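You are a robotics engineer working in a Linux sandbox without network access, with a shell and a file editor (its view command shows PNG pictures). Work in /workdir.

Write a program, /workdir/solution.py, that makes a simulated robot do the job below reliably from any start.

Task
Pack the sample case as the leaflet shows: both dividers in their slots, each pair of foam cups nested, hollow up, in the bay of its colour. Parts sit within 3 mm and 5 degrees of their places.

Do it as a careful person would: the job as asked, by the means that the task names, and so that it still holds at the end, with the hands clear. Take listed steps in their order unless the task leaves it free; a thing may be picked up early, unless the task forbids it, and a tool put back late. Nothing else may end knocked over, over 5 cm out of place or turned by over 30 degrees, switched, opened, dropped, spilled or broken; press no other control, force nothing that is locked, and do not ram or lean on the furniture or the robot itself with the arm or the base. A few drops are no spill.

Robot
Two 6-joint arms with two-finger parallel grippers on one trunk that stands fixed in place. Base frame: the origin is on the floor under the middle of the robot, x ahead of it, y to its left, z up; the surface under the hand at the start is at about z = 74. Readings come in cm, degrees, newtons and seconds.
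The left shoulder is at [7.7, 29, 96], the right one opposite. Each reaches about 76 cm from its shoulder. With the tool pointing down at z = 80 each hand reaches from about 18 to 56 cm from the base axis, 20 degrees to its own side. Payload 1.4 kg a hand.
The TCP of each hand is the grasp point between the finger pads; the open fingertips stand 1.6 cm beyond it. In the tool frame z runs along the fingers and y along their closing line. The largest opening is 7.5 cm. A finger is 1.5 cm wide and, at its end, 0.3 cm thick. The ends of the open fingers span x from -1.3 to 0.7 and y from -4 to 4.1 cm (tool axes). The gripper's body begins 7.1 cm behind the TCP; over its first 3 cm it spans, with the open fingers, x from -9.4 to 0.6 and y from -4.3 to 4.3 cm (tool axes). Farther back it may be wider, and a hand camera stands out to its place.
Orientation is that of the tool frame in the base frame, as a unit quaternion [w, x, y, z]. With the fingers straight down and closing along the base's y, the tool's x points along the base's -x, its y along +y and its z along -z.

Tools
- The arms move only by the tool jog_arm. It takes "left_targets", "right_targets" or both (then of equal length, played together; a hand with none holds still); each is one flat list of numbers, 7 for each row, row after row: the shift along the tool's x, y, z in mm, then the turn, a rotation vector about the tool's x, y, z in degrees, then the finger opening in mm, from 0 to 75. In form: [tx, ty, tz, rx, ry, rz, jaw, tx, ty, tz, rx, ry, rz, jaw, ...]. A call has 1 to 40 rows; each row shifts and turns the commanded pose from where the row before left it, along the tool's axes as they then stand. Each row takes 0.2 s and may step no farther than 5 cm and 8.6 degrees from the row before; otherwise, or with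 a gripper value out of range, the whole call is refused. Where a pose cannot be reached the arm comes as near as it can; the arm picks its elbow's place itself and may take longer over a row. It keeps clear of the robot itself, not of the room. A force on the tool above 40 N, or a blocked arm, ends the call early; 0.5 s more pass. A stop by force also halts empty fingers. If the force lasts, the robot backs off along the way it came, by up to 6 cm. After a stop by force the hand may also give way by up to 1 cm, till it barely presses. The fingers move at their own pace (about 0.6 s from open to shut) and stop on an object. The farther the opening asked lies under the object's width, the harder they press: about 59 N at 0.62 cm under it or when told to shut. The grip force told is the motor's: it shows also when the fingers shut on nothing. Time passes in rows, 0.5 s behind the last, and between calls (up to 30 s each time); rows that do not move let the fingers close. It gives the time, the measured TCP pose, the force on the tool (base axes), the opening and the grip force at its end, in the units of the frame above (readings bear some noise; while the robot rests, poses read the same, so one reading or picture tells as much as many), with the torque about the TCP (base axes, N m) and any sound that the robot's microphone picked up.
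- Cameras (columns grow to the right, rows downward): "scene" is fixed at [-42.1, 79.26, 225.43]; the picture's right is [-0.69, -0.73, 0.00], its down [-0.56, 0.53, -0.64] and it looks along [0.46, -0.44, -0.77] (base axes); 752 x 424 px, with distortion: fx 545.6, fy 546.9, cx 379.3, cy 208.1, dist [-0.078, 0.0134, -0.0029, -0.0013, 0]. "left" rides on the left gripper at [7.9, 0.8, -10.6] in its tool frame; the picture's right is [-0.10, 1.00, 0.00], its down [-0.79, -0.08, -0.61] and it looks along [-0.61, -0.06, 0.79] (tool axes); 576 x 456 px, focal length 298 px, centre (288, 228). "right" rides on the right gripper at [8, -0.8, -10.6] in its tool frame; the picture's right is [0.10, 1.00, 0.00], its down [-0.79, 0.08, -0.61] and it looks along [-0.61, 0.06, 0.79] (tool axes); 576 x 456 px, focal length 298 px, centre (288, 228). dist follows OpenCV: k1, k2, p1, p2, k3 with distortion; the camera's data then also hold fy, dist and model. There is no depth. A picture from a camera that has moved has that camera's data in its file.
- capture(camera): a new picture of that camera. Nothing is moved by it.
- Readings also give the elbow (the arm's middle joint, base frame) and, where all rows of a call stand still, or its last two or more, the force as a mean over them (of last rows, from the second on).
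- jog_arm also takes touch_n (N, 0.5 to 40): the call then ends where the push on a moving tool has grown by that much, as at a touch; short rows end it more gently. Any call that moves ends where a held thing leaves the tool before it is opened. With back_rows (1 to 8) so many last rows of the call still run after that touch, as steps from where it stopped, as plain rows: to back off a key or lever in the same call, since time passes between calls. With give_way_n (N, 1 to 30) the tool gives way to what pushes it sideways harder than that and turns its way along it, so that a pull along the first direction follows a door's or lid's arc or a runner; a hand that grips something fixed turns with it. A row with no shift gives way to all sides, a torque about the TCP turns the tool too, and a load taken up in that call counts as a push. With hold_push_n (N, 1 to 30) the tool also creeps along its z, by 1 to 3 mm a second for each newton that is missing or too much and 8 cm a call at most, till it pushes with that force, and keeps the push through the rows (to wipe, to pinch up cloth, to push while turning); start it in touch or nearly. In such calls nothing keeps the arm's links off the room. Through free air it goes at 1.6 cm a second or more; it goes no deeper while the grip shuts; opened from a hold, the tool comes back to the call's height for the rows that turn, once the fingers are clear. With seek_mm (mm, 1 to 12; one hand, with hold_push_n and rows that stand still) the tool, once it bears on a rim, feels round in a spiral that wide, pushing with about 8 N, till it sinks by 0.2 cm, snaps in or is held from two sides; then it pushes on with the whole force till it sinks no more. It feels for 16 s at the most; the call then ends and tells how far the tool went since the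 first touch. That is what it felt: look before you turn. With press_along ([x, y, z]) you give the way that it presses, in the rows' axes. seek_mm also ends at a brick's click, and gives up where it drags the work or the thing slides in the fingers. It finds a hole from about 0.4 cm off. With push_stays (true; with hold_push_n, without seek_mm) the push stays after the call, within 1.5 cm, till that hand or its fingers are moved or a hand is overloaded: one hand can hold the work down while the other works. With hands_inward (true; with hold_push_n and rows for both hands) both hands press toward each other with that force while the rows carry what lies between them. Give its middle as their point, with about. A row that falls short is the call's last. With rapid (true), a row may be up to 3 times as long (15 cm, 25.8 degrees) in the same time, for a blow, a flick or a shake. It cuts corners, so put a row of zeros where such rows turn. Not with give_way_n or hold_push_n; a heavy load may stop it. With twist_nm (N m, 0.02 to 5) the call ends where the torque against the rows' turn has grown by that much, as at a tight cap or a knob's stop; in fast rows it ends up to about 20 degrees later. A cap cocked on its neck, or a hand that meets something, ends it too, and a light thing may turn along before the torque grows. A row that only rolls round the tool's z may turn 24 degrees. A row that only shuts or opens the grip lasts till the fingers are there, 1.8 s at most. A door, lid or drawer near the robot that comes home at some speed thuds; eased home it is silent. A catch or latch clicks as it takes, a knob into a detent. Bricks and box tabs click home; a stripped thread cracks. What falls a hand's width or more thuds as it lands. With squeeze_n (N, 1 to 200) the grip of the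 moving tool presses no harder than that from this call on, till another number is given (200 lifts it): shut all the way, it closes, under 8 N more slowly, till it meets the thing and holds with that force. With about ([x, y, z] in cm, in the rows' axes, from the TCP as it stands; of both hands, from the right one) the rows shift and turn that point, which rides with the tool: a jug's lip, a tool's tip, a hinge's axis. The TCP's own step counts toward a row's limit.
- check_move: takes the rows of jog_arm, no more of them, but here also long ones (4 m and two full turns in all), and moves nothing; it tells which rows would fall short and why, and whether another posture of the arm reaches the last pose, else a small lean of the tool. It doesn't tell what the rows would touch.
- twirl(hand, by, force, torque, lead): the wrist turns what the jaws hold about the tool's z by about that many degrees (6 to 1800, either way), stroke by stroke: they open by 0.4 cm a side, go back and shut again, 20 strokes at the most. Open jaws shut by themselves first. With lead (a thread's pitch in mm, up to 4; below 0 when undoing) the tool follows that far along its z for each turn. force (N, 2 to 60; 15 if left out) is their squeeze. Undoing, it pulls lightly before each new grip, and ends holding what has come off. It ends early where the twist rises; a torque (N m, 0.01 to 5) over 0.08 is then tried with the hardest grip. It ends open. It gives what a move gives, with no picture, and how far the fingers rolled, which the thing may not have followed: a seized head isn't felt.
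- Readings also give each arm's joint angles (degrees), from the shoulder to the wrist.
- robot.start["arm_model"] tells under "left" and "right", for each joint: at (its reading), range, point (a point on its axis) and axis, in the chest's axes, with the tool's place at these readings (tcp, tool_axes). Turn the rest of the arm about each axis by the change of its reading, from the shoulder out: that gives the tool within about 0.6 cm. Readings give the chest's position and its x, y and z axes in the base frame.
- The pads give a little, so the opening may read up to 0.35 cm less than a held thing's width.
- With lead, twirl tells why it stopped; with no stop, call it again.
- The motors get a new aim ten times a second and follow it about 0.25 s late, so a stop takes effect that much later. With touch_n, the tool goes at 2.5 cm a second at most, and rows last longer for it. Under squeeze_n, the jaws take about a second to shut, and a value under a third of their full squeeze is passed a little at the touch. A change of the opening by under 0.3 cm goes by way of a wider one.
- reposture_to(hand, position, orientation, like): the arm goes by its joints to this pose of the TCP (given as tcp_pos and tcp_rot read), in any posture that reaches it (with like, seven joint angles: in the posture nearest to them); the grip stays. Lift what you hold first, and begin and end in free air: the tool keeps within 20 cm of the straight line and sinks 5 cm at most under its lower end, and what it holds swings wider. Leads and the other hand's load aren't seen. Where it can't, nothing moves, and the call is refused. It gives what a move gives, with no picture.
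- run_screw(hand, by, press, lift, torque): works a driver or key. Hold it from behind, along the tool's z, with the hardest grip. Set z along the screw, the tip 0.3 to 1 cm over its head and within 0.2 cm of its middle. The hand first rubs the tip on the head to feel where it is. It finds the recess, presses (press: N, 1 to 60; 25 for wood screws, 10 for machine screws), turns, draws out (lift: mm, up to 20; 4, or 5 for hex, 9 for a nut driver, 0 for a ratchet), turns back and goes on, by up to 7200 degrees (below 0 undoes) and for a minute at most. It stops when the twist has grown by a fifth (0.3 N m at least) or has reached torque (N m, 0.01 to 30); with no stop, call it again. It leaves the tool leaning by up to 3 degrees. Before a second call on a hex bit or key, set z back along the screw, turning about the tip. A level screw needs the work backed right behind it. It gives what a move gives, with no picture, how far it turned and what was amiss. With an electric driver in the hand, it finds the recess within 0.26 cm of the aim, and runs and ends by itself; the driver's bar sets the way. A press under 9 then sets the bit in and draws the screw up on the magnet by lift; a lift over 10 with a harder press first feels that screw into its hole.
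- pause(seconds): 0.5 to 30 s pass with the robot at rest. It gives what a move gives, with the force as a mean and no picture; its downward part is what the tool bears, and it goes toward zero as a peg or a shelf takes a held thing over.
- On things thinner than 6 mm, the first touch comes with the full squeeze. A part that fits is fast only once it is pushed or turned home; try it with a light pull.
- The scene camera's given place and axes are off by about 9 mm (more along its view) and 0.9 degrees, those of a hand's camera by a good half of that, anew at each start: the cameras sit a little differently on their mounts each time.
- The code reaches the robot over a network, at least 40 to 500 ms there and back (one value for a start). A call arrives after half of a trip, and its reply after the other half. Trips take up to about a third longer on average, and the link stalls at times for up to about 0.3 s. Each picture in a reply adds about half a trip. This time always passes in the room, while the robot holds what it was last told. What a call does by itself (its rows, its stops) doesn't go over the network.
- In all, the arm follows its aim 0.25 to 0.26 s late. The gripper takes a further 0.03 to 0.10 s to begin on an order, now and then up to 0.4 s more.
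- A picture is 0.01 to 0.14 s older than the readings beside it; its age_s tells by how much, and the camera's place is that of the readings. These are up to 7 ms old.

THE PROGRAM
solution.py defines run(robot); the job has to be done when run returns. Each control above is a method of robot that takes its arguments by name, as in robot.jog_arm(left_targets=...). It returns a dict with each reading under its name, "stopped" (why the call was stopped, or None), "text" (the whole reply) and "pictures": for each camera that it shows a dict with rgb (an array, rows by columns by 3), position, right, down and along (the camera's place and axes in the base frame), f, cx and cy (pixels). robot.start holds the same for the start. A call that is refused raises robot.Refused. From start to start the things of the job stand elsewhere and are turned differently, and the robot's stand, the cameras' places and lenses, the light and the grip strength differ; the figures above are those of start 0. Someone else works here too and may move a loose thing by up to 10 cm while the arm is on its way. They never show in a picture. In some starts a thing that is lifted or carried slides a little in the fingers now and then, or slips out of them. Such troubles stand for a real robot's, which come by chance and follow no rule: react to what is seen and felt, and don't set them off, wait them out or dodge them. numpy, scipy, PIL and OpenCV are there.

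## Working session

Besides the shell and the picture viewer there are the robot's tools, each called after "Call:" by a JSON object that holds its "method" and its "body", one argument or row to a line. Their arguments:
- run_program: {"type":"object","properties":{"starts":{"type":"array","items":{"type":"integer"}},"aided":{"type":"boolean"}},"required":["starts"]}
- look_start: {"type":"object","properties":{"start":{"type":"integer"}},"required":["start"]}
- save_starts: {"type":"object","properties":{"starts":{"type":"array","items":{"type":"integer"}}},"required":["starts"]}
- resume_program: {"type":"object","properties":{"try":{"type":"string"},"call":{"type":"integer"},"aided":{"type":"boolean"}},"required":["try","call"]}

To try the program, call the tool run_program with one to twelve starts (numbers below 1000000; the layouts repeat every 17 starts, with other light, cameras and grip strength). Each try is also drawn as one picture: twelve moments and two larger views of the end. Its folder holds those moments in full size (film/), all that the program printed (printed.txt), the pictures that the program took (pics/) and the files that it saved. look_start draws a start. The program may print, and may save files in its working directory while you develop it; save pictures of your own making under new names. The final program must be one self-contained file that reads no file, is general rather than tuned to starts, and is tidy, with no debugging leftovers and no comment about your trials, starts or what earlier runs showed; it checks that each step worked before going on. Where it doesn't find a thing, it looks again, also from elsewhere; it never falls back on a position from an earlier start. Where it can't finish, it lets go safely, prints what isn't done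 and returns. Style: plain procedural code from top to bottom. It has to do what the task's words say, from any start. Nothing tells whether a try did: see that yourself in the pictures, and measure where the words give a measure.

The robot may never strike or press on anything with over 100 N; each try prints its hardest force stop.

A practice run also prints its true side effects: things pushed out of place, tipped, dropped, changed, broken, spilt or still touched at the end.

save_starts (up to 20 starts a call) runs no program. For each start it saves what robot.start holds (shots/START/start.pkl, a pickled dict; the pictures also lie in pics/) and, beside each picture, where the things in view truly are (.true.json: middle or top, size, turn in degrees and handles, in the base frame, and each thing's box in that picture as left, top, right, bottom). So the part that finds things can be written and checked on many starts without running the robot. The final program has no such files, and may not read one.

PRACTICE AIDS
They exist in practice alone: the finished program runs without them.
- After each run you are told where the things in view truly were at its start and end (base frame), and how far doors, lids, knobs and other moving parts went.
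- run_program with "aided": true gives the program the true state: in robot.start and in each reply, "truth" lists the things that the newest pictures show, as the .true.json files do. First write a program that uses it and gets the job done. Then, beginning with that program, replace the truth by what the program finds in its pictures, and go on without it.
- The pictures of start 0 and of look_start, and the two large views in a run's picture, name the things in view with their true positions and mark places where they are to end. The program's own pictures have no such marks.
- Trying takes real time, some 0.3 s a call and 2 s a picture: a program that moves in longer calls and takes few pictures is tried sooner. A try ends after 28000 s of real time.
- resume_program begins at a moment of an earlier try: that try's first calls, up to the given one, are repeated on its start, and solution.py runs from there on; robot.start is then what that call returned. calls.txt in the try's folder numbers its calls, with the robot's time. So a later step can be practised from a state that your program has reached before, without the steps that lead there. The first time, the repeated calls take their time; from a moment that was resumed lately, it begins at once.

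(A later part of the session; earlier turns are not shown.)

```bash
cd /workdir/dev && cat pa_handle.py pb_main.py
```

```text
# ---------------------------------------------------------------- handling

SQUEEZE = 15
# Widths that the shut jaws read: less than the first when empty, and between the others on one well taken wall.
EMPTY, THINNEST, THICKEST = 0.065, 0.135, 0.58


def sight_resting(world, arm, thing):
    """Look at a thing that the hand is about to take, and make sure that it is about where it was thought to be."""
    view, before = look(world, arm), place_of(thing)
    play = ([0.6, 0.6, 0.3], [3, 3, 4]) if thing['kind'] == 'cup' else ([0.3, 0.4, 0.1], [0.3, 0.3, 1])
    fits = [fit_thing(world, [view], before, hinged(before, before, *play), thing, reaches) for reaches in (NARROW, BROAD)]
    fit = max(fits, key=merit)
    log('   resting', thing['name'], offset(fit['pose'], before), fit['count'], fit['share'], fit['good'])
    if not fit['good']:
        mistrust(world, thing)
        raise Trouble(f'the {called(thing)} is not where it was')
    put(thing, fit['pose'], thing['carrier'])
    distance, angle = apart(fit['pose'], before)
    if distance > 1.0 or angle > 9:
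        raise Trouble(f'the {called(thing)} has shifted')


def feel_held(arm, least=EMPTY):
    """Tell by the jaws' width whether the hand still holds its thing, and note its loss."""
    if arm['thing'] is not None and arm['width'] < least:
        lose(arm['thing'])
        arm['thing'] = None
        set_jaw(arm, 10 * LOOSE)
    return arm['thing'] is not None


def sight_held(world, arm, views):
    """Measure how the thing sits in the fingers. Its own hand's camera sees a divider only edge on."""
    thing, pads = arm['thing'], true_tool(arm) @ shift(0, 0, 1.1)
    edge_on = thing['kind'] == 'divider' and len(views) == 1
    if edge_on:
        play, slips = ([0.3, 0.15, 0.02], [0.2, 0.2, 1.5]), np.zeros((1, 6))
    elif thing['kind'] == 'divider':
        play = ([0.5, 0.15, 0.3], [2, 5, 2.5])
        slips = stack(*grid([0, 0.7, -0.7], [0], [0, 0.5], [0], [0, 5, -5, 11, -11, 18, -18, 27, -27], [0]))
    else:
        play = ([0.5, 0.2, 0.3], [4, 5, 4])
        slips = stack(*grid([0], [0], [0], [0, 12, -12], [0, 11, -11, 24, -24, 40, -40], [0, 12, -12]))
    fits = []
    for slip in slips[np.argsort(length(slips * [12, 12, 12, 1, 1, 1]))]:
        T = pads @ nudged(np.eye(4), slip) @ inverse(pads) @ place_of(thing)
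        fits.append(fit_thing(world, views, T, hinged(T, pads, *play), thing, BROAD if thing['kind'] == 'cup' else NARROW))
        if max(fit['good'] * fit['share'] for fit in fits) > 0.82 - 0.01 * len(fits):
            break
    fit = max(fits, key=merit)
    log('   held', thing['name'], hinged(fit['pose'], pads, 1, 1) @ offset(fit['pose'], place_of(thing)), fit['count'], fit['share'], fit['good'], len(fits), 'width', arm['width'])
    if not feel_held(arm, EMPTY if fit['good'] else THINNEST):
        raise Trouble(f'the {called(thing)} is not in the fingers')
    if fit['good']:
        put(thing, fit['pose'], arm)
    elif not edge_on:
        raise Trouble(f'the {called(thing)} cannot be made out in the fingers')


def grasp(world, move):
    """Shut the fingers on the thing with the planned grip. Gives the tool's pose there."""
    arm, thing, grip = move['arm'], move['thing'], move['grip']
    log('move', called(thing), arm['hand'], move['cost'], move['width'])
    thing['failed'].append(grip)
    take_over(world, arm)
    if not travel(world, arm, backed(place_of(thing) @ grip), jaw=10 * move['width']):
        raise Trouble(f'there is no free way to the {called(thing)}')
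    for back in (2, 0):
        sight_resting(world, arm, thing)
        tool = place_of(thing) @ grip @ shift(z=-back)
        firmly(slide(arm, tool, 0.8))
        settle(arm, tool, 0.12 if back else 0.05, 3)
    if apart(true_tool(arm), tool)[0] > 0.25:
        raise Trouble(f'the fingers do not get to the {called(thing)}')
    start = place_of(thing)
    set_jaw(arm, 0, squeeze_n=SQUEEZE)
    log('   at grip', offset(true_tool(arm), tool), arm['width'])
    if apart(eased(thing, start, tool), tool)[0] > 0.1:
        tool = eased(thing, start, tool)
        firmly(slide(arm, tool, 0.6))
        settle(arm, tool, 0.1, 3, 2)
        log('   eased', offset(true_tool(arm), tool), arm['width'])
    if not THINNEST < arm['width'] < THICKEST + move['loose'] - LOOSE:
        set_jaw(arm, 10 * move['width'])
        mistrust(world, thing)
        raise Trouble(f'the fingers did not shut on the {called(thing)} as they should')
    thing.update(carrier=arm, pose=inverse(move['hold']), packed=None, origin=start)
    arm.update(thing=thing, loose=move['loose'])
    return tool


def lift_clear(world, arm, tool):
    """Raise the held thing from the tool's pose into free air."""
    for lift in way_up(world, arm['thing'], tool @ arm['thing']['pose']):
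        firmly(slide(arm, lift @ tool, 1.0))
        settle(arm, lift @ tool, 0.35, 5, 2)
    jog(arm, rest=2)


def pick_up(world, move):
    """Take the thing and lift it clear."""
    arm, thing = move['arm'], move['thing']
    for cup in nested_with(world, thing, place_of(thing)):
        cup['packed'] = None
    lift_clear(world, arm, grasp(world, move))
    sight_held(world, arm, [look(world, arm)])


def tool_for(arm, goal, lift=np.eye(4)):
    """The tool pose that holds the thing ready to be let go at the goal, shifted by lift."""
    return lift @ release_tools(arm['thing'], goal, inverse(arm['thing']['pose']))


def post_watcher(world, arm, goal):
    """Bring the other hand's camera to where it sees the face of the divider that the arm is about to insert."""
    other, T = partner(world, arm), place_of(goal)
    distance, slant, yaw, twist = grid([26, 30, 34, 38], [40, 48, 56, 64], np.arange(-180, 180, 10), [0, 20, -20])
    poses = viewpoints(other, T[:3, 3] + 3 * UP, distance, slant, yaw, twist)
    askew = np.abs(wrap(yaw - heading(T) - 90, 90))
    eyes = (poses @ other['seat'])[:, :3, 3]
    targets = apply(T, [[-11, 0, 4], [0, 0, 4], [11, 0, 4]])
    sights = targets + np.linspace(0.15, 1, 8)[:, None, None] * (eyes[:, None, None] - targets)
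    balls, radii = arm_balls(arm, true_tool(arm))
    hidden = ((length(sights[..., None, :] - balls) - radii).min((1, 3)) < 1).sum(1)
    penalty = (askew / 35) ** 2 + distance / 12 + np.abs(slant - 56) / 25 + 2 * hidden
    clear = joint_room(other, reading_for(other, poses)) > 5
    clear[clear] = partner_gap(world, other, poses[clear], tool_for(arm, goal)) > 1.5
    if not travel(world, other, best_first(world, other, poses[clear], penalty[clear]), jaw=0):
        raise Trouble('the other hand finds no place to watch from')


def sight_work(world, arm, goal, watched=False):
    """Measure the case and the held thing anew, if `watched` with the other hand's camera as well."""
    views = [look(world, arm)]
    if goal['carrier'] is not None:
        case = sight_case(world, views[0])
        if case is None:
            raise Trouble('the case is not where it was')
        world['case']['pose'] = case
    if watched:
        view = look(world, partner(world, arm))
        seen = sight_case(world, view)
        if seen is None:
            raise Trouble('the other hand does not see the case')
        views.append(dict(view, pose=world['case']['pose'] @ inverse(seen) @ view['pose']))
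    sight_held(world, arm, views)


def steer(world, arm, goal, height, within, tries):
    """Bring the held thing to a height over its goal, and correct it by the pictures. Tells how far off it stays."""
    thing = arm['thing']
    divider = thing['kind'] == 'divider'
    for _ in range(tries):
        if not np.isfinite(held_rating(world, arm, goal, -0.2)):
            raise Trouble(f'the {called(thing)} has turned too far in the fingers')
        tool = tool_for(arm, goal, shift(z=height))
        firmly(slide(arm, tool, 0.8))
        settle(arm, tool, 0.5 * within, 11 if divider else 5, 8 if tries > 1 else 1)
        sight_work(world, arm, goal, divider)
        wanted = tool_for(arm, goal, shift(z=height)) @ thing['pose']
        skin = SKIN[thing['kind']]
        miss = length((apply(place_of(thing), skin) - apply(wanted, skin)) * [1, 1, 0.6]).max()
        log('   at', height, 'miss', miss, offset(place_of(thing), wanted), 'tool', offset(true_tool(arm), tool))
        if miss < within:
            break
    return miss


def let_go(arm):
    """Open the fingers a little, if they hold something, and draw them out along themselves."""
    thing = arm['thing']
    if thing is not None:
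        put(thing, place_of(thing))
        set_jaw(arm, 10 * arm['loose'])
        spy(arm)
        arm['thing'] = None
    tool = true_tool(arm)
    if tool[2, 3] + TIP * tool[2, 2] < CLUTTER_TOP + 0.6:
        slide(arm, tool @ shift(z=-1.6), 0.5)
        slide(arm, backed(tool))
        jog(arm, rest=1)


def release(world, arm, goal):
    """Let the held thing go at the goal, and see how a cup sits there."""
    thing = arm['thing']
    let_go(arm)
    thing.update(pose=goal['pose'], carrier=goal['carrier'])
    if goal['carrier'] is not None and thing['kind'] == 'cup':
        view = look(world, arm)
        case = sight_case(world, view)
        if case is not None:
            world['case']['pose'] = case
            if inspect(world, view, thing) and not thing['packed']:
                thing['packed'] = None


def lower_cup(world, arm, goal):
    for height, within, tries in ((0.7, 0.2, 2), (0, 0.1, 5)):
        within = within if goal['carrier'] else 0.3
        if steer(world, arm, goal, height, within, tries) > 3 * within:
            raise Trouble(f"the {called(arm['thing'])} does not get down to its place")
    log('   release', offset(true_tool(arm), tool_for(arm, goal)), 'lift', (tool_for(arm, goal) @ arm['thing']['pose'])[2, 3] - place_of(goal)[2, 3], 'gap', clearance(world, arm, true_tool(arm), arm['loose'], [t for t in world['things'] if t['name'] == arm['thing']['name']]), 'az', unit((true_tool(arm) - place_of(goal))[:2, 3]))


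def set_down(world, arm, goal):
    """Carry the held thing to the goal, lower it under the cameras' watch and let it go."""
    thing = arm['thing']
    high = way_up(world, thing, place_of(goal))[-1]
    take_over(world, arm)
    if not travel(world, arm, tool_for(arm, goal, high)):
        raise Trouble(f'there is no free way for the {called(thing)}')
    sight_work(world, arm, goal)
    if thing['kind'] == 'divider':
        post_watcher(world, arm, goal)
        sight_work(world, arm, goal, True)
        for height, within, tries in ((4.85, 0.1, 6), (3.8, 0.25, 1), (1.8, 0.3, 1), (0, 0.2, 2)):
            if steer(world, arm, goal, height, within, tries) > 2 * within:
                raise Trouble(f'the {called(thing)} does not go into its slots')
    else:
        steer(world, arm, goal, high[2, 3] - 1, 0.4, 2)
        lower_cup(world, arm, goal)
    release(world, arm, goal)
    if goal['carrier'] is not None:
        thing['failed'].pop()


def reseat(world, move, goal):
    """Shift a cup, or a nested pair, to the goal without taking it out of its bay."""
    arm = move['arm']
    tool = grasp(world, move)
    try:
        firmly(slide(arm, shift(z=0.5) @ tool, 0.5))
        sight_work(world, arm, goal)
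        lower_cup(world, arm, goal)
        release(world, arm, goal)
    finally:
        let_go(arm)


# ---------------------------------------------------------------- the job

def due(world):
    """The things that can serve for the first step of the leaflet that is not done."""
    for divider in world['things'][:2]:
        if not divider['packed']:
            return [divider]
    for count, bay in itertools.product((2, 1), range(len(BAYS))):
        waiting = [t for t in world['things'] if t.get('bay') == bay and not t['packed']]
        if len(waiting) == count:
            return waiting
    return []


def topmost_stray(world):
    """The highest thing that lies in the case without being packed, or None."""
    strays = [t for t in world['things']
              if not t['packed'] and t['pose'] is not None and not is_held(t) and over_case(world, place_of(t))]
    return max(strays, key=lambda thing: place_of(thing)[2, 3], default=None)


def take(world, things):
    """Pick up one of the things with a grip for its place or, failing that, for a spot where it can be taken anew."""
    for opening, goals in itertools.product(OPENINGS[things[0]['kind']], (places_of, free_spots)):
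        moves = [best_move(world, thing, goals(world, thing), opening) for thing in things]
        if any(moves):
            pick_up(world, min(filter(None, moves), key=lambda move: move['cost']))
            return
    raise Trouble(f'there is no grip for a {called(things[0])}')


def put_right(world, thing):
    """Reseat a cup that stands near its place, or a pair that is well nested. Anything else has to come out."""
    thing['retries'] += 1
    goal, pair = nearest_place(world, thing), bool(nested_with(world, thing, place_of(thing)))
    distance, angle = apart(place_of(thing), place_of(goal))
    near = distance < 1.2 and angle < (3.7 if pair else 15) and pair == bool(goal['layer'])
    if thing['kind'] == 'cup' and near and thing['retries'] % 4:
        if pair:
            miss = apply(thing['pose'], 3.2 * UP) - BAYS[thing['bay']]
            goal.update(pose=shift(*-miss[:2]) @ thing['pose'], layer=0)
        for opening in OPENINGS['cup'][1:]:
            move = best_move(world, thing, [goal], opening, pair)
            if move:
                reseat(world, move, goal)
                return
    take(world, [thing])
    if any(t['pose'] is None for t in world['things']):
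        review(world)


def deliver(world, arm):
    """Bring the held thing to its place. A cup is set down on the board instead if it is not its turn, if something
    has to come out of the case first, or if the grip does not allow its place."""
    thing = arm['thing']
    ready = thing['kind'] == 'divider' or topmost_stray(world) is None and any(t is thing for t in due(world))
    for enough, goals in itertools.product((-0.08, -0.18), (places_of(world, thing) * ready, free_spots(world, thing))):
        costs = np.array([held_rating(world, arm, goal, enough) for goal in goals])
        for k in np.flatnonzero(np.isfinite(costs)):
            costs[k] += onward_cost(world, thing, goals[k]) if goals[k]['carrier'] is None else 0
        log('   deliver', np.array(costs))
        if np.isfinite(costs).any():
            set_down(world, arm, goals[np.argmin(costs)])
            return
    raise Trouble(f'the {called(thing)} cannot be set down as it is held')


def next_step(world):
    """Do the most pressing thing. Tells whether there was any."""
    holder = next((arm for arm in world['arms'] if arm['thing'] is not None), None)
    stray, wanted = topmost_stray(world), due(world)
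    lost = [thing for thing in world['things'] if thing['pose'] is None and thing['last'] is not None]
    found = [thing for thing in wanted if thing['pose'] is not None]
    if stray is not None and stray['packed'] is None:
        inspect_closely(world, stray)
    elif lost:
        survey(world, lost)
        for thing in lost:
            thing['last'] = None
    elif holder is not None:
        deliver(world, holder)
    elif stray is not None:
        put_right(world, stray)
    elif found:
        take(world, found)
    elif wanted:
        survey(world, wanted, any)
        if all(thing['pose'] is None for thing in wanted):
            raise Trouble(f'a {called(wanted[0])} is not to be seen')
    return bool(wanted)


def get_clear(world):
    """Bring both hands up into free air, with what they still hold."""
    for arm in world['arms']:
        jog(arm, rest=2)
        if not feel_held(arm):
            let_go(arm)
        elif place_of(arm['thing'])[2, 3] < CLUTTER_TOP + HEADROOM[arm['thing']['kind']]:
            lift_clear(world, arm, true_tool(arm))


def pack(world):
    """Work through the steps, taking stock after any trouble, until a last review finds everything in place."""
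    troubles, shaken = [], False
    for _ in range(160):
        try:
            if shaken:
                get_clear(world)
                review(world)
                shaken = False
            if not next_step(world):
                review(world)
                if not due(world):
                    return
        except (Trouble, world['arms'][0]['robot'].Refused) as trouble:
            print(f'Trouble: {trouble}')
            log('TROUBLE', trouble)
            troubles, shaken = troubles + [str(trouble)], True
            if troubles.count(str(trouble)) > 5 or len(troubles) > 25:
                raise
    raise Trouble('the parts do not come to sit in their places')


def put_back(world, arm):
    """Lower what the hand holds where it was taken from, or else where it is, until it nearly touches, and let go."""
    thing = arm['thing']
    travel(world, arm, way_up(world, thing, thing['origin'])[-1] @ thing['origin'] @ inverse(thing['pose']))
    skin = apply(place_of(thing), SKIN[thing['kind']])
    drop = max(distance_to(skin, *solids(world, [thing])).min() - 0.2, 0)
    slide(arm, shift(z=-drop) @ true_tool(arm), 0.5, touch_n=20)
    let_go(arm)


def give_up(world):
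    """Leave the hands empty and clear, as far as that can be done."""
    for arm in world['arms']:
        try:
            if feel_held(arm):
                put_back(world, arm)
            let_go(arm)
        except (Trouble, arm['robot'].Refused) as trouble:
            print(f'Trouble: {trouble}')
            set_jaw(arm, 20 * LOOSE)


def run(robot):
    world = make_world(robot)
    things = make_things()
    try:
        learn_arms(world)
        world['things'] = things
        measure_platform(world, survey(world, things))
        pack(world)
        print('The case is packed.')
    except (Trouble, robot.Refused) as trouble:
        give_up(world)
        print(f'Stopped: {trouble}. Not packed:', ', '.join(called(thing) for thing in things if not thing['packed']))
```

```bash
cd /workdir/dev && cat p8_grip.py p2_move.py p3_shapes.py
```

```text
# ---------------------------------------------------------------- choosing grips

LEAN = 33.0
# How far the fingers open to take a thing and the least gap to other things that goes with it, from roomy to tight.
OPENINGS = {'cup': ((2.0, 0.25), (0.85, -0.03), (0.85, -0.2)),
            'divider': ((1.5, 0.25), (1.1, 0.2), (1.1, 0.0), (0.9, -0.2), (0.9, -0.4))}
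LOOSE, SHUT, SECOND_WALL = 0.85, 0.5, 0.3
HEADROOM = {'cup': 0.9, 'divider': 7.0}


def cup_grips(depth, thicker):
    """Tool poses in a cup's frame that pinch its rim to the given depth, the poses once the cup has swung round to lie
    flat between the pads, and their costs."""
    azimuth, flip, twist = grid(np.arange(0, 360, 3), [0, 180], [0, 10, 20])
    wall = turn(z=azimuth) @ shift(0, 4.97, 3.62) @ turn(x=180 - LEAN) @ shift(y=-thicker / 2) @ turn(z=flip)
    grips = wall @ shift(z=depth - twist / 105) @ turn(y=-twist) @ shift(-0.08, 0, -TIP)
    way = np.cos(np.radians(flip))
    swing = turn(2.6 * way, twist / 20 - 1, way * (0.26 * twist - 5.2))
    return grips, grips @ shift(z=1.1) @ swing @ shift(z=-1.1), twist / (100 * depth ** 2)


def divider_grips():
    """Tool poses in a standing divider's frame, the poses once it hangs free between the pads, and their costs."""
    along, flip, pitch, lean, way = grid([-6, -4.5, -3, -1.5, 1.5, 3, 4.5, 6], [0, 180], [-20, -10, 0, 10, 20],
                                         [0, 8, 14, 17, 20, 23, 26], [-1, 1])
    top = shift(along, 0, PLATE[2] - np.interp(lean, [0, 20], [1.0, 0.45]))
    hand = turn(z=flip) @ turn(y=180 - pitch) @ shift(0.3, 0, -0.8)
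    holds = top @ hand
    end_unseen = inverse(holds)[:, 0, 3] > 0
    cost = np.abs(np.abs(along) - 3) / 12 + np.abs(pitch) / 40 + lean * (1 / 4 + np.abs(along) / 40) + end_unseen
    return top @ turn(x=way * lean) @ hand, holds, cost


def eased(thing, T, tools):
    """Where the tools go once they have shut on the thing at T. One that leans against a divider rights itself, and
    tips the divider toward it as far as the clips allow, so that nothing jams."""
    if thing['kind'] == 'cup':
        return tools
    local = inverse(T) @ tools @ shift(z=0.8)
    lean = np.degrees(np.arctan(local[..., 2, 1] / local[..., 1, 1]))
    tipped = np.clip(lean, -8, 8)
    return T @ nudged(local, stack(0, -tipped / 16, 0, -np.clip(lean - tipped, -10, 10), 0, 0)) @ shift(z=-0.8)


def backed(T, height=CLUTTER_TOP + 1.2):
    """The tool drawn back along its fingers until their tips stand at the given height."""
    tip = T[..., 2, 3] + TIP * T[..., 2, 2]
    return T @ shift(z=-np.maximum(height - tip, 2) / np.maximum(-T[..., 2, 2], 0.4))


def way_up(world, thing, T):
    """Three shifts that take a thing from T up into free air, out from the platform's edge if it stands near that."""
    skin = apply(T, SKIN[thing['kind']])
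    first, margin = (0.4, 1.2) if thing['kind'] == 'cup' else (2.8, 3.5)
    away = max(0, apply(world['platform'] @ PLATFORM[0], PLATFORM[1])[0] + margin - skin[:, 0].min())
    rise = max(CLUTTER_TOP + HEADROOM[thing['kind']] - skin[:, 2].min(), first + 0.4)
    return shift([0, away, away], 0, [first, first + 0.2, rise])


def release_tools(thing, goal, holds):
    """Tool poses for letting go at the goal. A cup for the floor is tipped a little, which keeps the fingers off the
    bay's walls. One that goes into another stays high enough for the outer finger to clear the lower one's rim."""
    if thing['kind'] == 'divider':
        return shift(z=0.05) @ place_of(goal) @ holds
    tips = apply(holds, finger_section(TIP, 0, 1)[[0, 2]])
    if goal['layer']:
        depth = (stack(CUP_RADIUS - length(tips[..., :2]), CUP_TOP - tips[..., 2]) @ [0.545, 0.839]).max(-1)
        return shift(z=np.clip((depth + 0.2) / 0.839 - NESTED, 0.28, 0.7)) @ place_of(goal) @ holds
    outward = unit(tips.mean(-2) * [1, 1, 0])
    return shift(z=0.18) @ place_of(goal) @ shift(z=1) @ turn(2 * outward[..., 1], -2 * outward[..., 0]) @ shift(z=-1) @ holds


def nested_with(world, thing, T):
    """The other cups that stand under or over the thing at T: their walls have about the same centre."""
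    centre = apply(T, CUP_BALL * UP)
    return [t for t in world['things'] if t['kind'] == thing['kind'] == 'cup' and t is not thing and t['pose'] is not None
            and length(apply(place_of(t), CUP_BALL * UP) - centre) < 3.5]


def rating(world, arm, thing, T, tools, width, enough):
    """Cost of taking or leaving the thing at T with each of the tool poses: infinite without reach or room there, on
    the way that the open fingers take, and on the way with the thing."""
    touched = [thing] + nested_with(world, thing, T)
    empty = np.stack([tools, tools @ shift(z=-1), backed(tools)], axis=1)
    laden = np.concatenate([[np.eye(4)], way_up(world, thing, T)]) @ eased(thing, T, tools)[:, None]
    reads = reading_for(arm, np.concatenate([empty, laden], axis=1))
    room = joint_room(arm, reads).min(1)
    gap = np.full(len(tools), -1.0)
    some = room > (3 if enough > -0.1 else 1.5)
    if some.any():
        gap[some] = clearance(world, arm, tools[some], width, touched)
        some &= gap > enough
    if some.any():
        gap[some] = np.minimum(clearance(world, arm, empty[some], width, touched).min(1),
                               clearance(world, arm, laden[some], SHUT, touched).min(1))
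    cost = np.maximum(0, 1 - room / 18) ** 2 * 3 + np.maximum(0, 1 - gap / (0.4 + 3 * max(enough, 0))) * 2
    stretch = np.maximum(0, 55 - posture(arm, reads[:, 0])[:, 2]) / 22
    return np.where(gap > enough, cost + stretch ** 2, np.inf)


def goal_rating(world, arm, thing, goal, holds, width, enough):
    return rating(world, arm, thing, place_of(goal), release_tools(thing, goal, holds), width, enough)


def held_rating(world, arm, goal, enough):
    return goal_rating(world, arm, arm['thing'], goal, inverse(arm['thing']['pose'])[None], arm['loose'], enough)[0]


def best_move(world, thing, goals, opening, pair=False):
    """The cheapest way to take a thing, or a nested pair by both its walls, to one of the goals; or None.
    Grips that have failed before cost extra, and so do those close to the rim of a cup that is to stay."""
    start, (width, enough), thicker = place_of(thing), opening, SECOND_WALL * pair
    staying = [] if pair else nested_with(world, thing, start)
    depth = 1.0 if pair else 0.42 if staying else 0.56 if any(goal['layer'] for goal in goals) else 0.72
    grips, holds, base = cup_grips(depth, thicker) if thing['kind'] == 'cup' else divider_grips()
    for failed in thing['failed']:
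        distance, angle = apart(grips, failed)
        base = base + 2 * ((distance < 2) & (angle < 30))
    for cup in staying:
        above = apply(inverse(place_of(cup)) @ start @ grips, finger_section(TIP, 0, 1))[..., 2].min(-1) - CUP_TOP
        base = base + 6 * np.clip(0.4 - above, 0, 1)
    best = dict(cost=np.inf, thing=thing, width=width + thicker, loose=LOOSE + thicker)
    for arm in world['arms']:
        taking = base + rating(world, arm, thing, start, start @ grips, best['width'], enough)
        some = np.flatnonzero(np.isfinite(taking))
        for goal in goals if len(some) else ():
            cost = taking[some] + goal_rating(world, arm, thing, goal, holds[some], best['loose'], 0.0)
            if cost.min() < best['cost']:
                k = some[cost.argmin()]
                best.update(cost=cost.min(), arm=arm, grip=grips[k], hold=holds[k])
    return best if np.isfinite(best['cost']) else None


def over_case(world, T):
    return np.abs(apply(inverse(world['case']['pose']), T[:3, 3])[:2]).max() < CASE_OUT


def twin(world, thing):
    """The other thing of the same colour, if there is one."""
    return next((t for t in world['things'] if t['name'] == thing['name'] and t is not thing), None)


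def covered(world, thing):
    T = place_of(thing)
    return any(not is_held(cup) and place_of(cup)[2, 3] > T[2, 3] for cup in nested_with(world, thing, T))


def places_of(world, thing, follow=0.7):
    """Where the thing belongs in the case; either end may point either way. A cup whose twin is packed belongs in
    that, and follows it by a share of its miss."""
    other = twin(world, thing)
    layer = int(other is not None and bool(other['packed']))
    if thing['kind'] == 'divider':
        place = shift(z=FLOOR + PLATE[2]) @ turn(z=DIVIDERS[thing['name']]['yaw'])
    else:
        middle = BAYS[thing['bay'], :2]
        if layer:
            middle = middle + follow * (apply(other['pose'], 2.5 * UP)[:2] - middle)
        place = shift(*middle, FLOOR + NESTED * layer) @ turn(z=90)
    return [dict(pose=place @ turn(z=yaw), carrier=world['case'], layer=layer) for yaw in (0, 180)]


def nearest_place(world, thing):
    return min(places_of(world, thing, 0), key=lambda goal: apart(place_of(thing), place_of(goal))[1])


def onward_cost(world, thing, spot):
    """What it would cost to bring the thing to its place once it stands at the spot."""
    now = dict(thing)
    thing.update(pose=spot['pose'], carrier=None)
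    move = best_move(world, thing, places_of(world, thing), OPENINGS[thing['kind']][0])
    thing.update(now)
    return 10 if move is None else min(move['cost'], 10)


def free_spots(world, thing):
    """Goals on the board where a cup can wait, the roomiest ones close to where it is."""
    spots = apply(world['home'], stack(*grid(np.arange(-14, 7, 2), np.arange(-38, 39, 2)), 0))
    boxes, cups = solids(world, [thing])
    room = distance_to(spots + 3.5 * UP, boxes + [(world['platform'] @ shift(z=-3) @ PLATFORM[0], PLATFORM[1])], cups, -20)
    inside = np.abs(apply(inverse(world['case']['pose']), spots)[:, :2]).max(1) < CASE_OUT
    clips = np.abs(apply(inverse(world['home']), spots)[:, 1]) < 15
    cost = length((spots - place_of(thing)[:3, 3])[:, :2]) / 10 - np.minimum(room, 9)
    cost[inside | clips | (room < 6) | (thing['kind'] != 'cup')] = np.inf
    goals = []
    for _ in range(3):
        if np.isfinite(cost).any():
            spot = spots[cost.argmin()]
            goals += [dict(pose=shift(*spot[:2]) @ turn(z=yaw), carrier=None, layer=0) for yaw in range(0, 360, 45)]
            cost[length(spots - spot) < 12] = np.inf
    return goals


# ---------------------------------------------------------------- moving

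def rows_for(arm, poses):
    """The rows that lead from each pose to the next."""
    rows = offset(inverse(poses[:-1]) @ poses[1:], np.eye(4)) * [10, 10, 10, 1, 1, 1]
    return np.c_[rows, np.full(len(rows), arm['jaw'])]


def play(arm, poses, **options):
    """Play the steps from each pose to the next as rows. Tells why the robot stopped them, if it did."""
    hand, rows = arm['hand'], rows_for(arm, poses)
    for k in range(0, len(rows), 40):
        reply = arm['robot'].jog_arm(**{hand + '_targets': rows[k:k + 40].ravel().tolist()}, **options)
        arm.update(read=read_pose(reply, hand), width=reply[hand + '_gripper_width'])
        if reply['stopped']:
            return reply['stopped']
    return None


def jog(arm, path=(), jaw=None, rest=0, **options):
    """Go through poses (as they are to be read), counted from the present reading. Tells why it stopped, if so.
    An arm that is held back on its way ceases to push."""
    if jaw is not None:
        arm['jaw'] = float(jaw)
    poses = np.array([arm['read'], *path])
    if len(path) and joint_room(arm, poses[1:]).min() < min(0.0, joint_room(arm, poses[0]) - 0.5):
        raise Trouble('a pose is out of reach')
    stopped = play(arm, np.concatenate([poses, poses[[-1] * rest]]), **options)
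    distance, angle = apart(poses[-1], arm['read'])
    if not stopped and (distance > 1.4 or angle > 3):
        play(arm, np.array([poses[-1], *straight(poses[-1], arm['read'])]))
        return 'it is held back'
    return stopped


def firmly(stopped):
    if stopped:
        raise Trouble(f'an arm did not get where it was sent ({stopped})')


def robot_agrees(arm, path):
    """Whether the robot would follow the poses all the way; it shuns its own body."""
    poses = np.array([arm['read'], *path[::-(1 + len(path) // 41)][::-1]])
    try:
        reply = arm['robot'].check_move(**{arm['hand'] + '_targets': rows_for(arm, poses).ravel().tolist()})
    except arm['robot'].Refused:
        return False
    if 'fall short' in reply['text']: log('   CHECK', reply['text'][:150], posture(arm, poses[-1]))
    return 'fall short' not in reply['text']


def straight(A, B, step=1.5):
    """Poses along the straight way from A to B, B included."""
    distance, angle = apart(A, B)
    count = int(np.ceil(max(distance / step, angle / min(3 * step, 6), 1)))
    return nudged(A, np.arange(1, count + 1)[:, None] / count * offset(B, A))


def sweep(arm, postures, step=3.0):
    """Poses that lead evenly through the given joint angles, gently at both ends."""
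    fine = np.vstack([np.linspace(a, b, 20) for a, b in zip(postures, postures[1:])])
    poses = skeleton(arm, fine)[0]
    distance, angle = apart(poses[1:], poses[:-1])
    gone = np.r_[0, np.cumsum(np.maximum(distance / step, angle / (2.2 * step)) + 1e-6)]
    speed = np.ones(int(np.ceil(gone[-1])) + 1)
    speed[[0, -1]] = 0.5
    marks = np.cumsum(speed) / speed.sum() * gone[-1]
    return skeleton(arm, stack(*[np.interp(marks, gone, joint) for joint in fine.T]))[0]


def slide(arm, T, step=1.5, **options):
    """Move the true tool straight to T."""
    return jog(arm, reading_for(arm, straight(true_tool(arm), T, step)), **options)


def settle(arm, T, within=0.06, lever=8.0, tries=8):
    """Work against the joints' friction until the true tool rests at T; errors of angle count at the given lever.
    Small steps come out unevenly, so each further try is content with a little less."""
    for k in range(tries):
        miss = offset(reading_for(arm, T), arm['read'])
        if max(length(miss[:3]), np.radians(length(miss[3:])) * lever) < within + 0.012 * k:
            return
        jog(arm, straight(arm['read'], nudged(arm['read'], max(0.9 - 0.1 * k, 0.6) * miss), 1.0), rest=1)


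def set_jaw(arm, opening, **options):
    jog(arm, jaw=opening, rest=3, **options)


# ---------------------------------------------------------------- shapes
# The case's frame lies under its middle, x pointing away from the robot. A cup's lies under its foot, x along the
# stripe. A divider's lies at its middle, x along it and z upward as it is packed.

CASE_OUT, CASE_IN, CASE_TOP, FLOOR = 11.78, 11.42, 5.0, 0.42
BAY, CARD, DISC, DISC_SHIFT = 5.79, 4.5, 3.07, 1.09
BAYS = BAY * stack(*grid([1, -1], [1, -1]), 0)
BAY_NAMES = ('black', 'pink', 'beige', 'white')
WALLS = [(turn(z=90 * k) @ shift(11.6, 0, 2.5), np.array([0.2, CASE_OUT, 2.5])) for k in range(4)]
RIBS = [(turn(z=90 * k) @ shift(11, 0, 2.4), np.array([0.4, 0.6, 2.4])) for k in range(4)]
PLATE = np.array([11.25, 0.15, 2.2])
CUP_OUTSIDE = np.array([[1.06, -0.06], [2.79, 0.65], [3.99, 1.67], [4.83, 2.9], [5.0, 3.69]])
CUP_INSIDE = np.array([[0.0, 0.6], [1.43, 0.65], [2.7, 1.17], [3.9, 2.12], [4.87, 3.47]])
CUP_RADIUS, CUP_TOP = CUP_OUTSIDE[-1]
CUP_BALL, STRIPE, NESTED = 5.42, 0.5, 0.64
# Sections of a finger: z, its two edges in x, and its inner and outer face beyond the jaws' opening.
FINGER = np.array([[1.58, -0.47, 0.62, 0.0, 0.27], [-1.09, -2.95, 0.62, 0.09, 0.75], [-3.5, -5.8, 0.62, 0.2, 1.77],
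                   [-4.7, -9.7, 0.62, 0.25, 2.25], [-6.0, -9.9, 0.62, 0.3, 2.4]])
TIP, WIDE = FINGER[0, 0], 7.5


def ring(radius, z, count):
    a = np.arange(count) * 2 * np.pi / count
    return stack(radius * np.cos(a), radius * np.sin(a), z)


def corners(half):
    return stack(*grid([-1, 1], [-1, 1], [-1, 1])) * half


def edge(a, b, side, step=0.5):
    """Samples of a straight edge as rows of point, direction, and the way to its marked (bright or inner) side."""
    a, b = np.asarray(a, float), np.asarray(b, float)
    n = max(1, int(length(b - a) / step))
    t = (np.arange(n)[:, None] + 0.5) / n
    return np.c_[a + t * (b - a), np.tile(unit(b - a), (n, 1)), np.tile(side, (n, 1))]


def moved_edges(T, edges):
    R = T[:3, :3]
    return np.c_[apply(T, edges[:, :3]), edges[:, 3:6] @ R.T, edges[:, 6:9] @ R.T]


def fourfold(edges):
    return np.vstack([moved_edges(turn(z=90 * k), edges) for k in range(4)])


def circle(radius, z, count, side):
    """Samples of a level circle like those of edge(), marked outward (1) or inward (-1)."""
    out = ring(1, 0, count)
    return np.c_[radius * out + z * UP, np.cross(UP, out), side * out]


def floor_edges():
    """The borders of the four cards in the case and of the colour discs on them."""
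    card = fourfold(edge([CARD, -4.2, 0], [CARD, 4.2, 0], [-1, 0, 0]))
    disc = moved_edges(shift(DISC_SHIFT), circle(DISC, 0, 32, 1))
    return np.vstack([moved_edges(shift(x, y, FLOOR + 0.04), np.vstack([card, disc])) for x, y, _ in BAYS])


def finger_section(z, width, side):
    """The four corners of a finger's cross-section at tool height z."""
    x0, x1, inner, outer = [np.interp(-z, -FINGER[:, 0], FINGER[:, k]) for k in range(1, 5)]
    return np.array([[x, side * (width / 2 + y), z] for x in (x0, x1) for y in (inner, outer)])


def finger_edges():
    """The outline of the wide open fingers as their own camera sees it."""
    edges = []
    for side in (-1, 1):
        tip, kink, root = [finger_section(z, WIDE, side) for z in FINGER[:3, 0]]
        edges += [edge(root[3], kink[3], [0, -side, 0], 0.35), edge(kink[3], tip[3], [0, -side, 0], 0.2),
                  edge(tip[3], (tip[2] + tip[3]) / 2, -UP, 0.02), edge(tip[2], tip[0], [0, side, 0], 0.25),
                  edge(tip[0], kink[0], [0, side, 0], 0.3)]
    return np.vstack(edges)


FLOOR_EDGES, FINGER_EDGES = floor_edges(), finger_edges()
OUTER_RIM = fourfold(edge([CASE_OUT, -11.3, CASE_TOP], [CASE_OUT, 11.3, CASE_TOP], [-1, 0, 0]))
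INNER_RIM = fourfold(edge([CASE_IN, -11, CASE_TOP], [CASE_IN, 11, CASE_TOP], [1, 0, 0]))
CUP_RIM = circle(CUP_RADIUS, CUP_TOP, 80, -1)
CUP_HULL = np.vstack([ring(r, z, int(7 * r) * 2) for r, z in CUP_OUTSIDE])
SKIN = {'cup': np.vstack([ring(r, z, int(5 * r)) for r, z in CUP_OUTSIDE[[0, 2, 4]]]),
        'divider': stack(*grid(np.linspace(-1, 1, 24), [0], [-1, 0, 1])) * PLATE}
```

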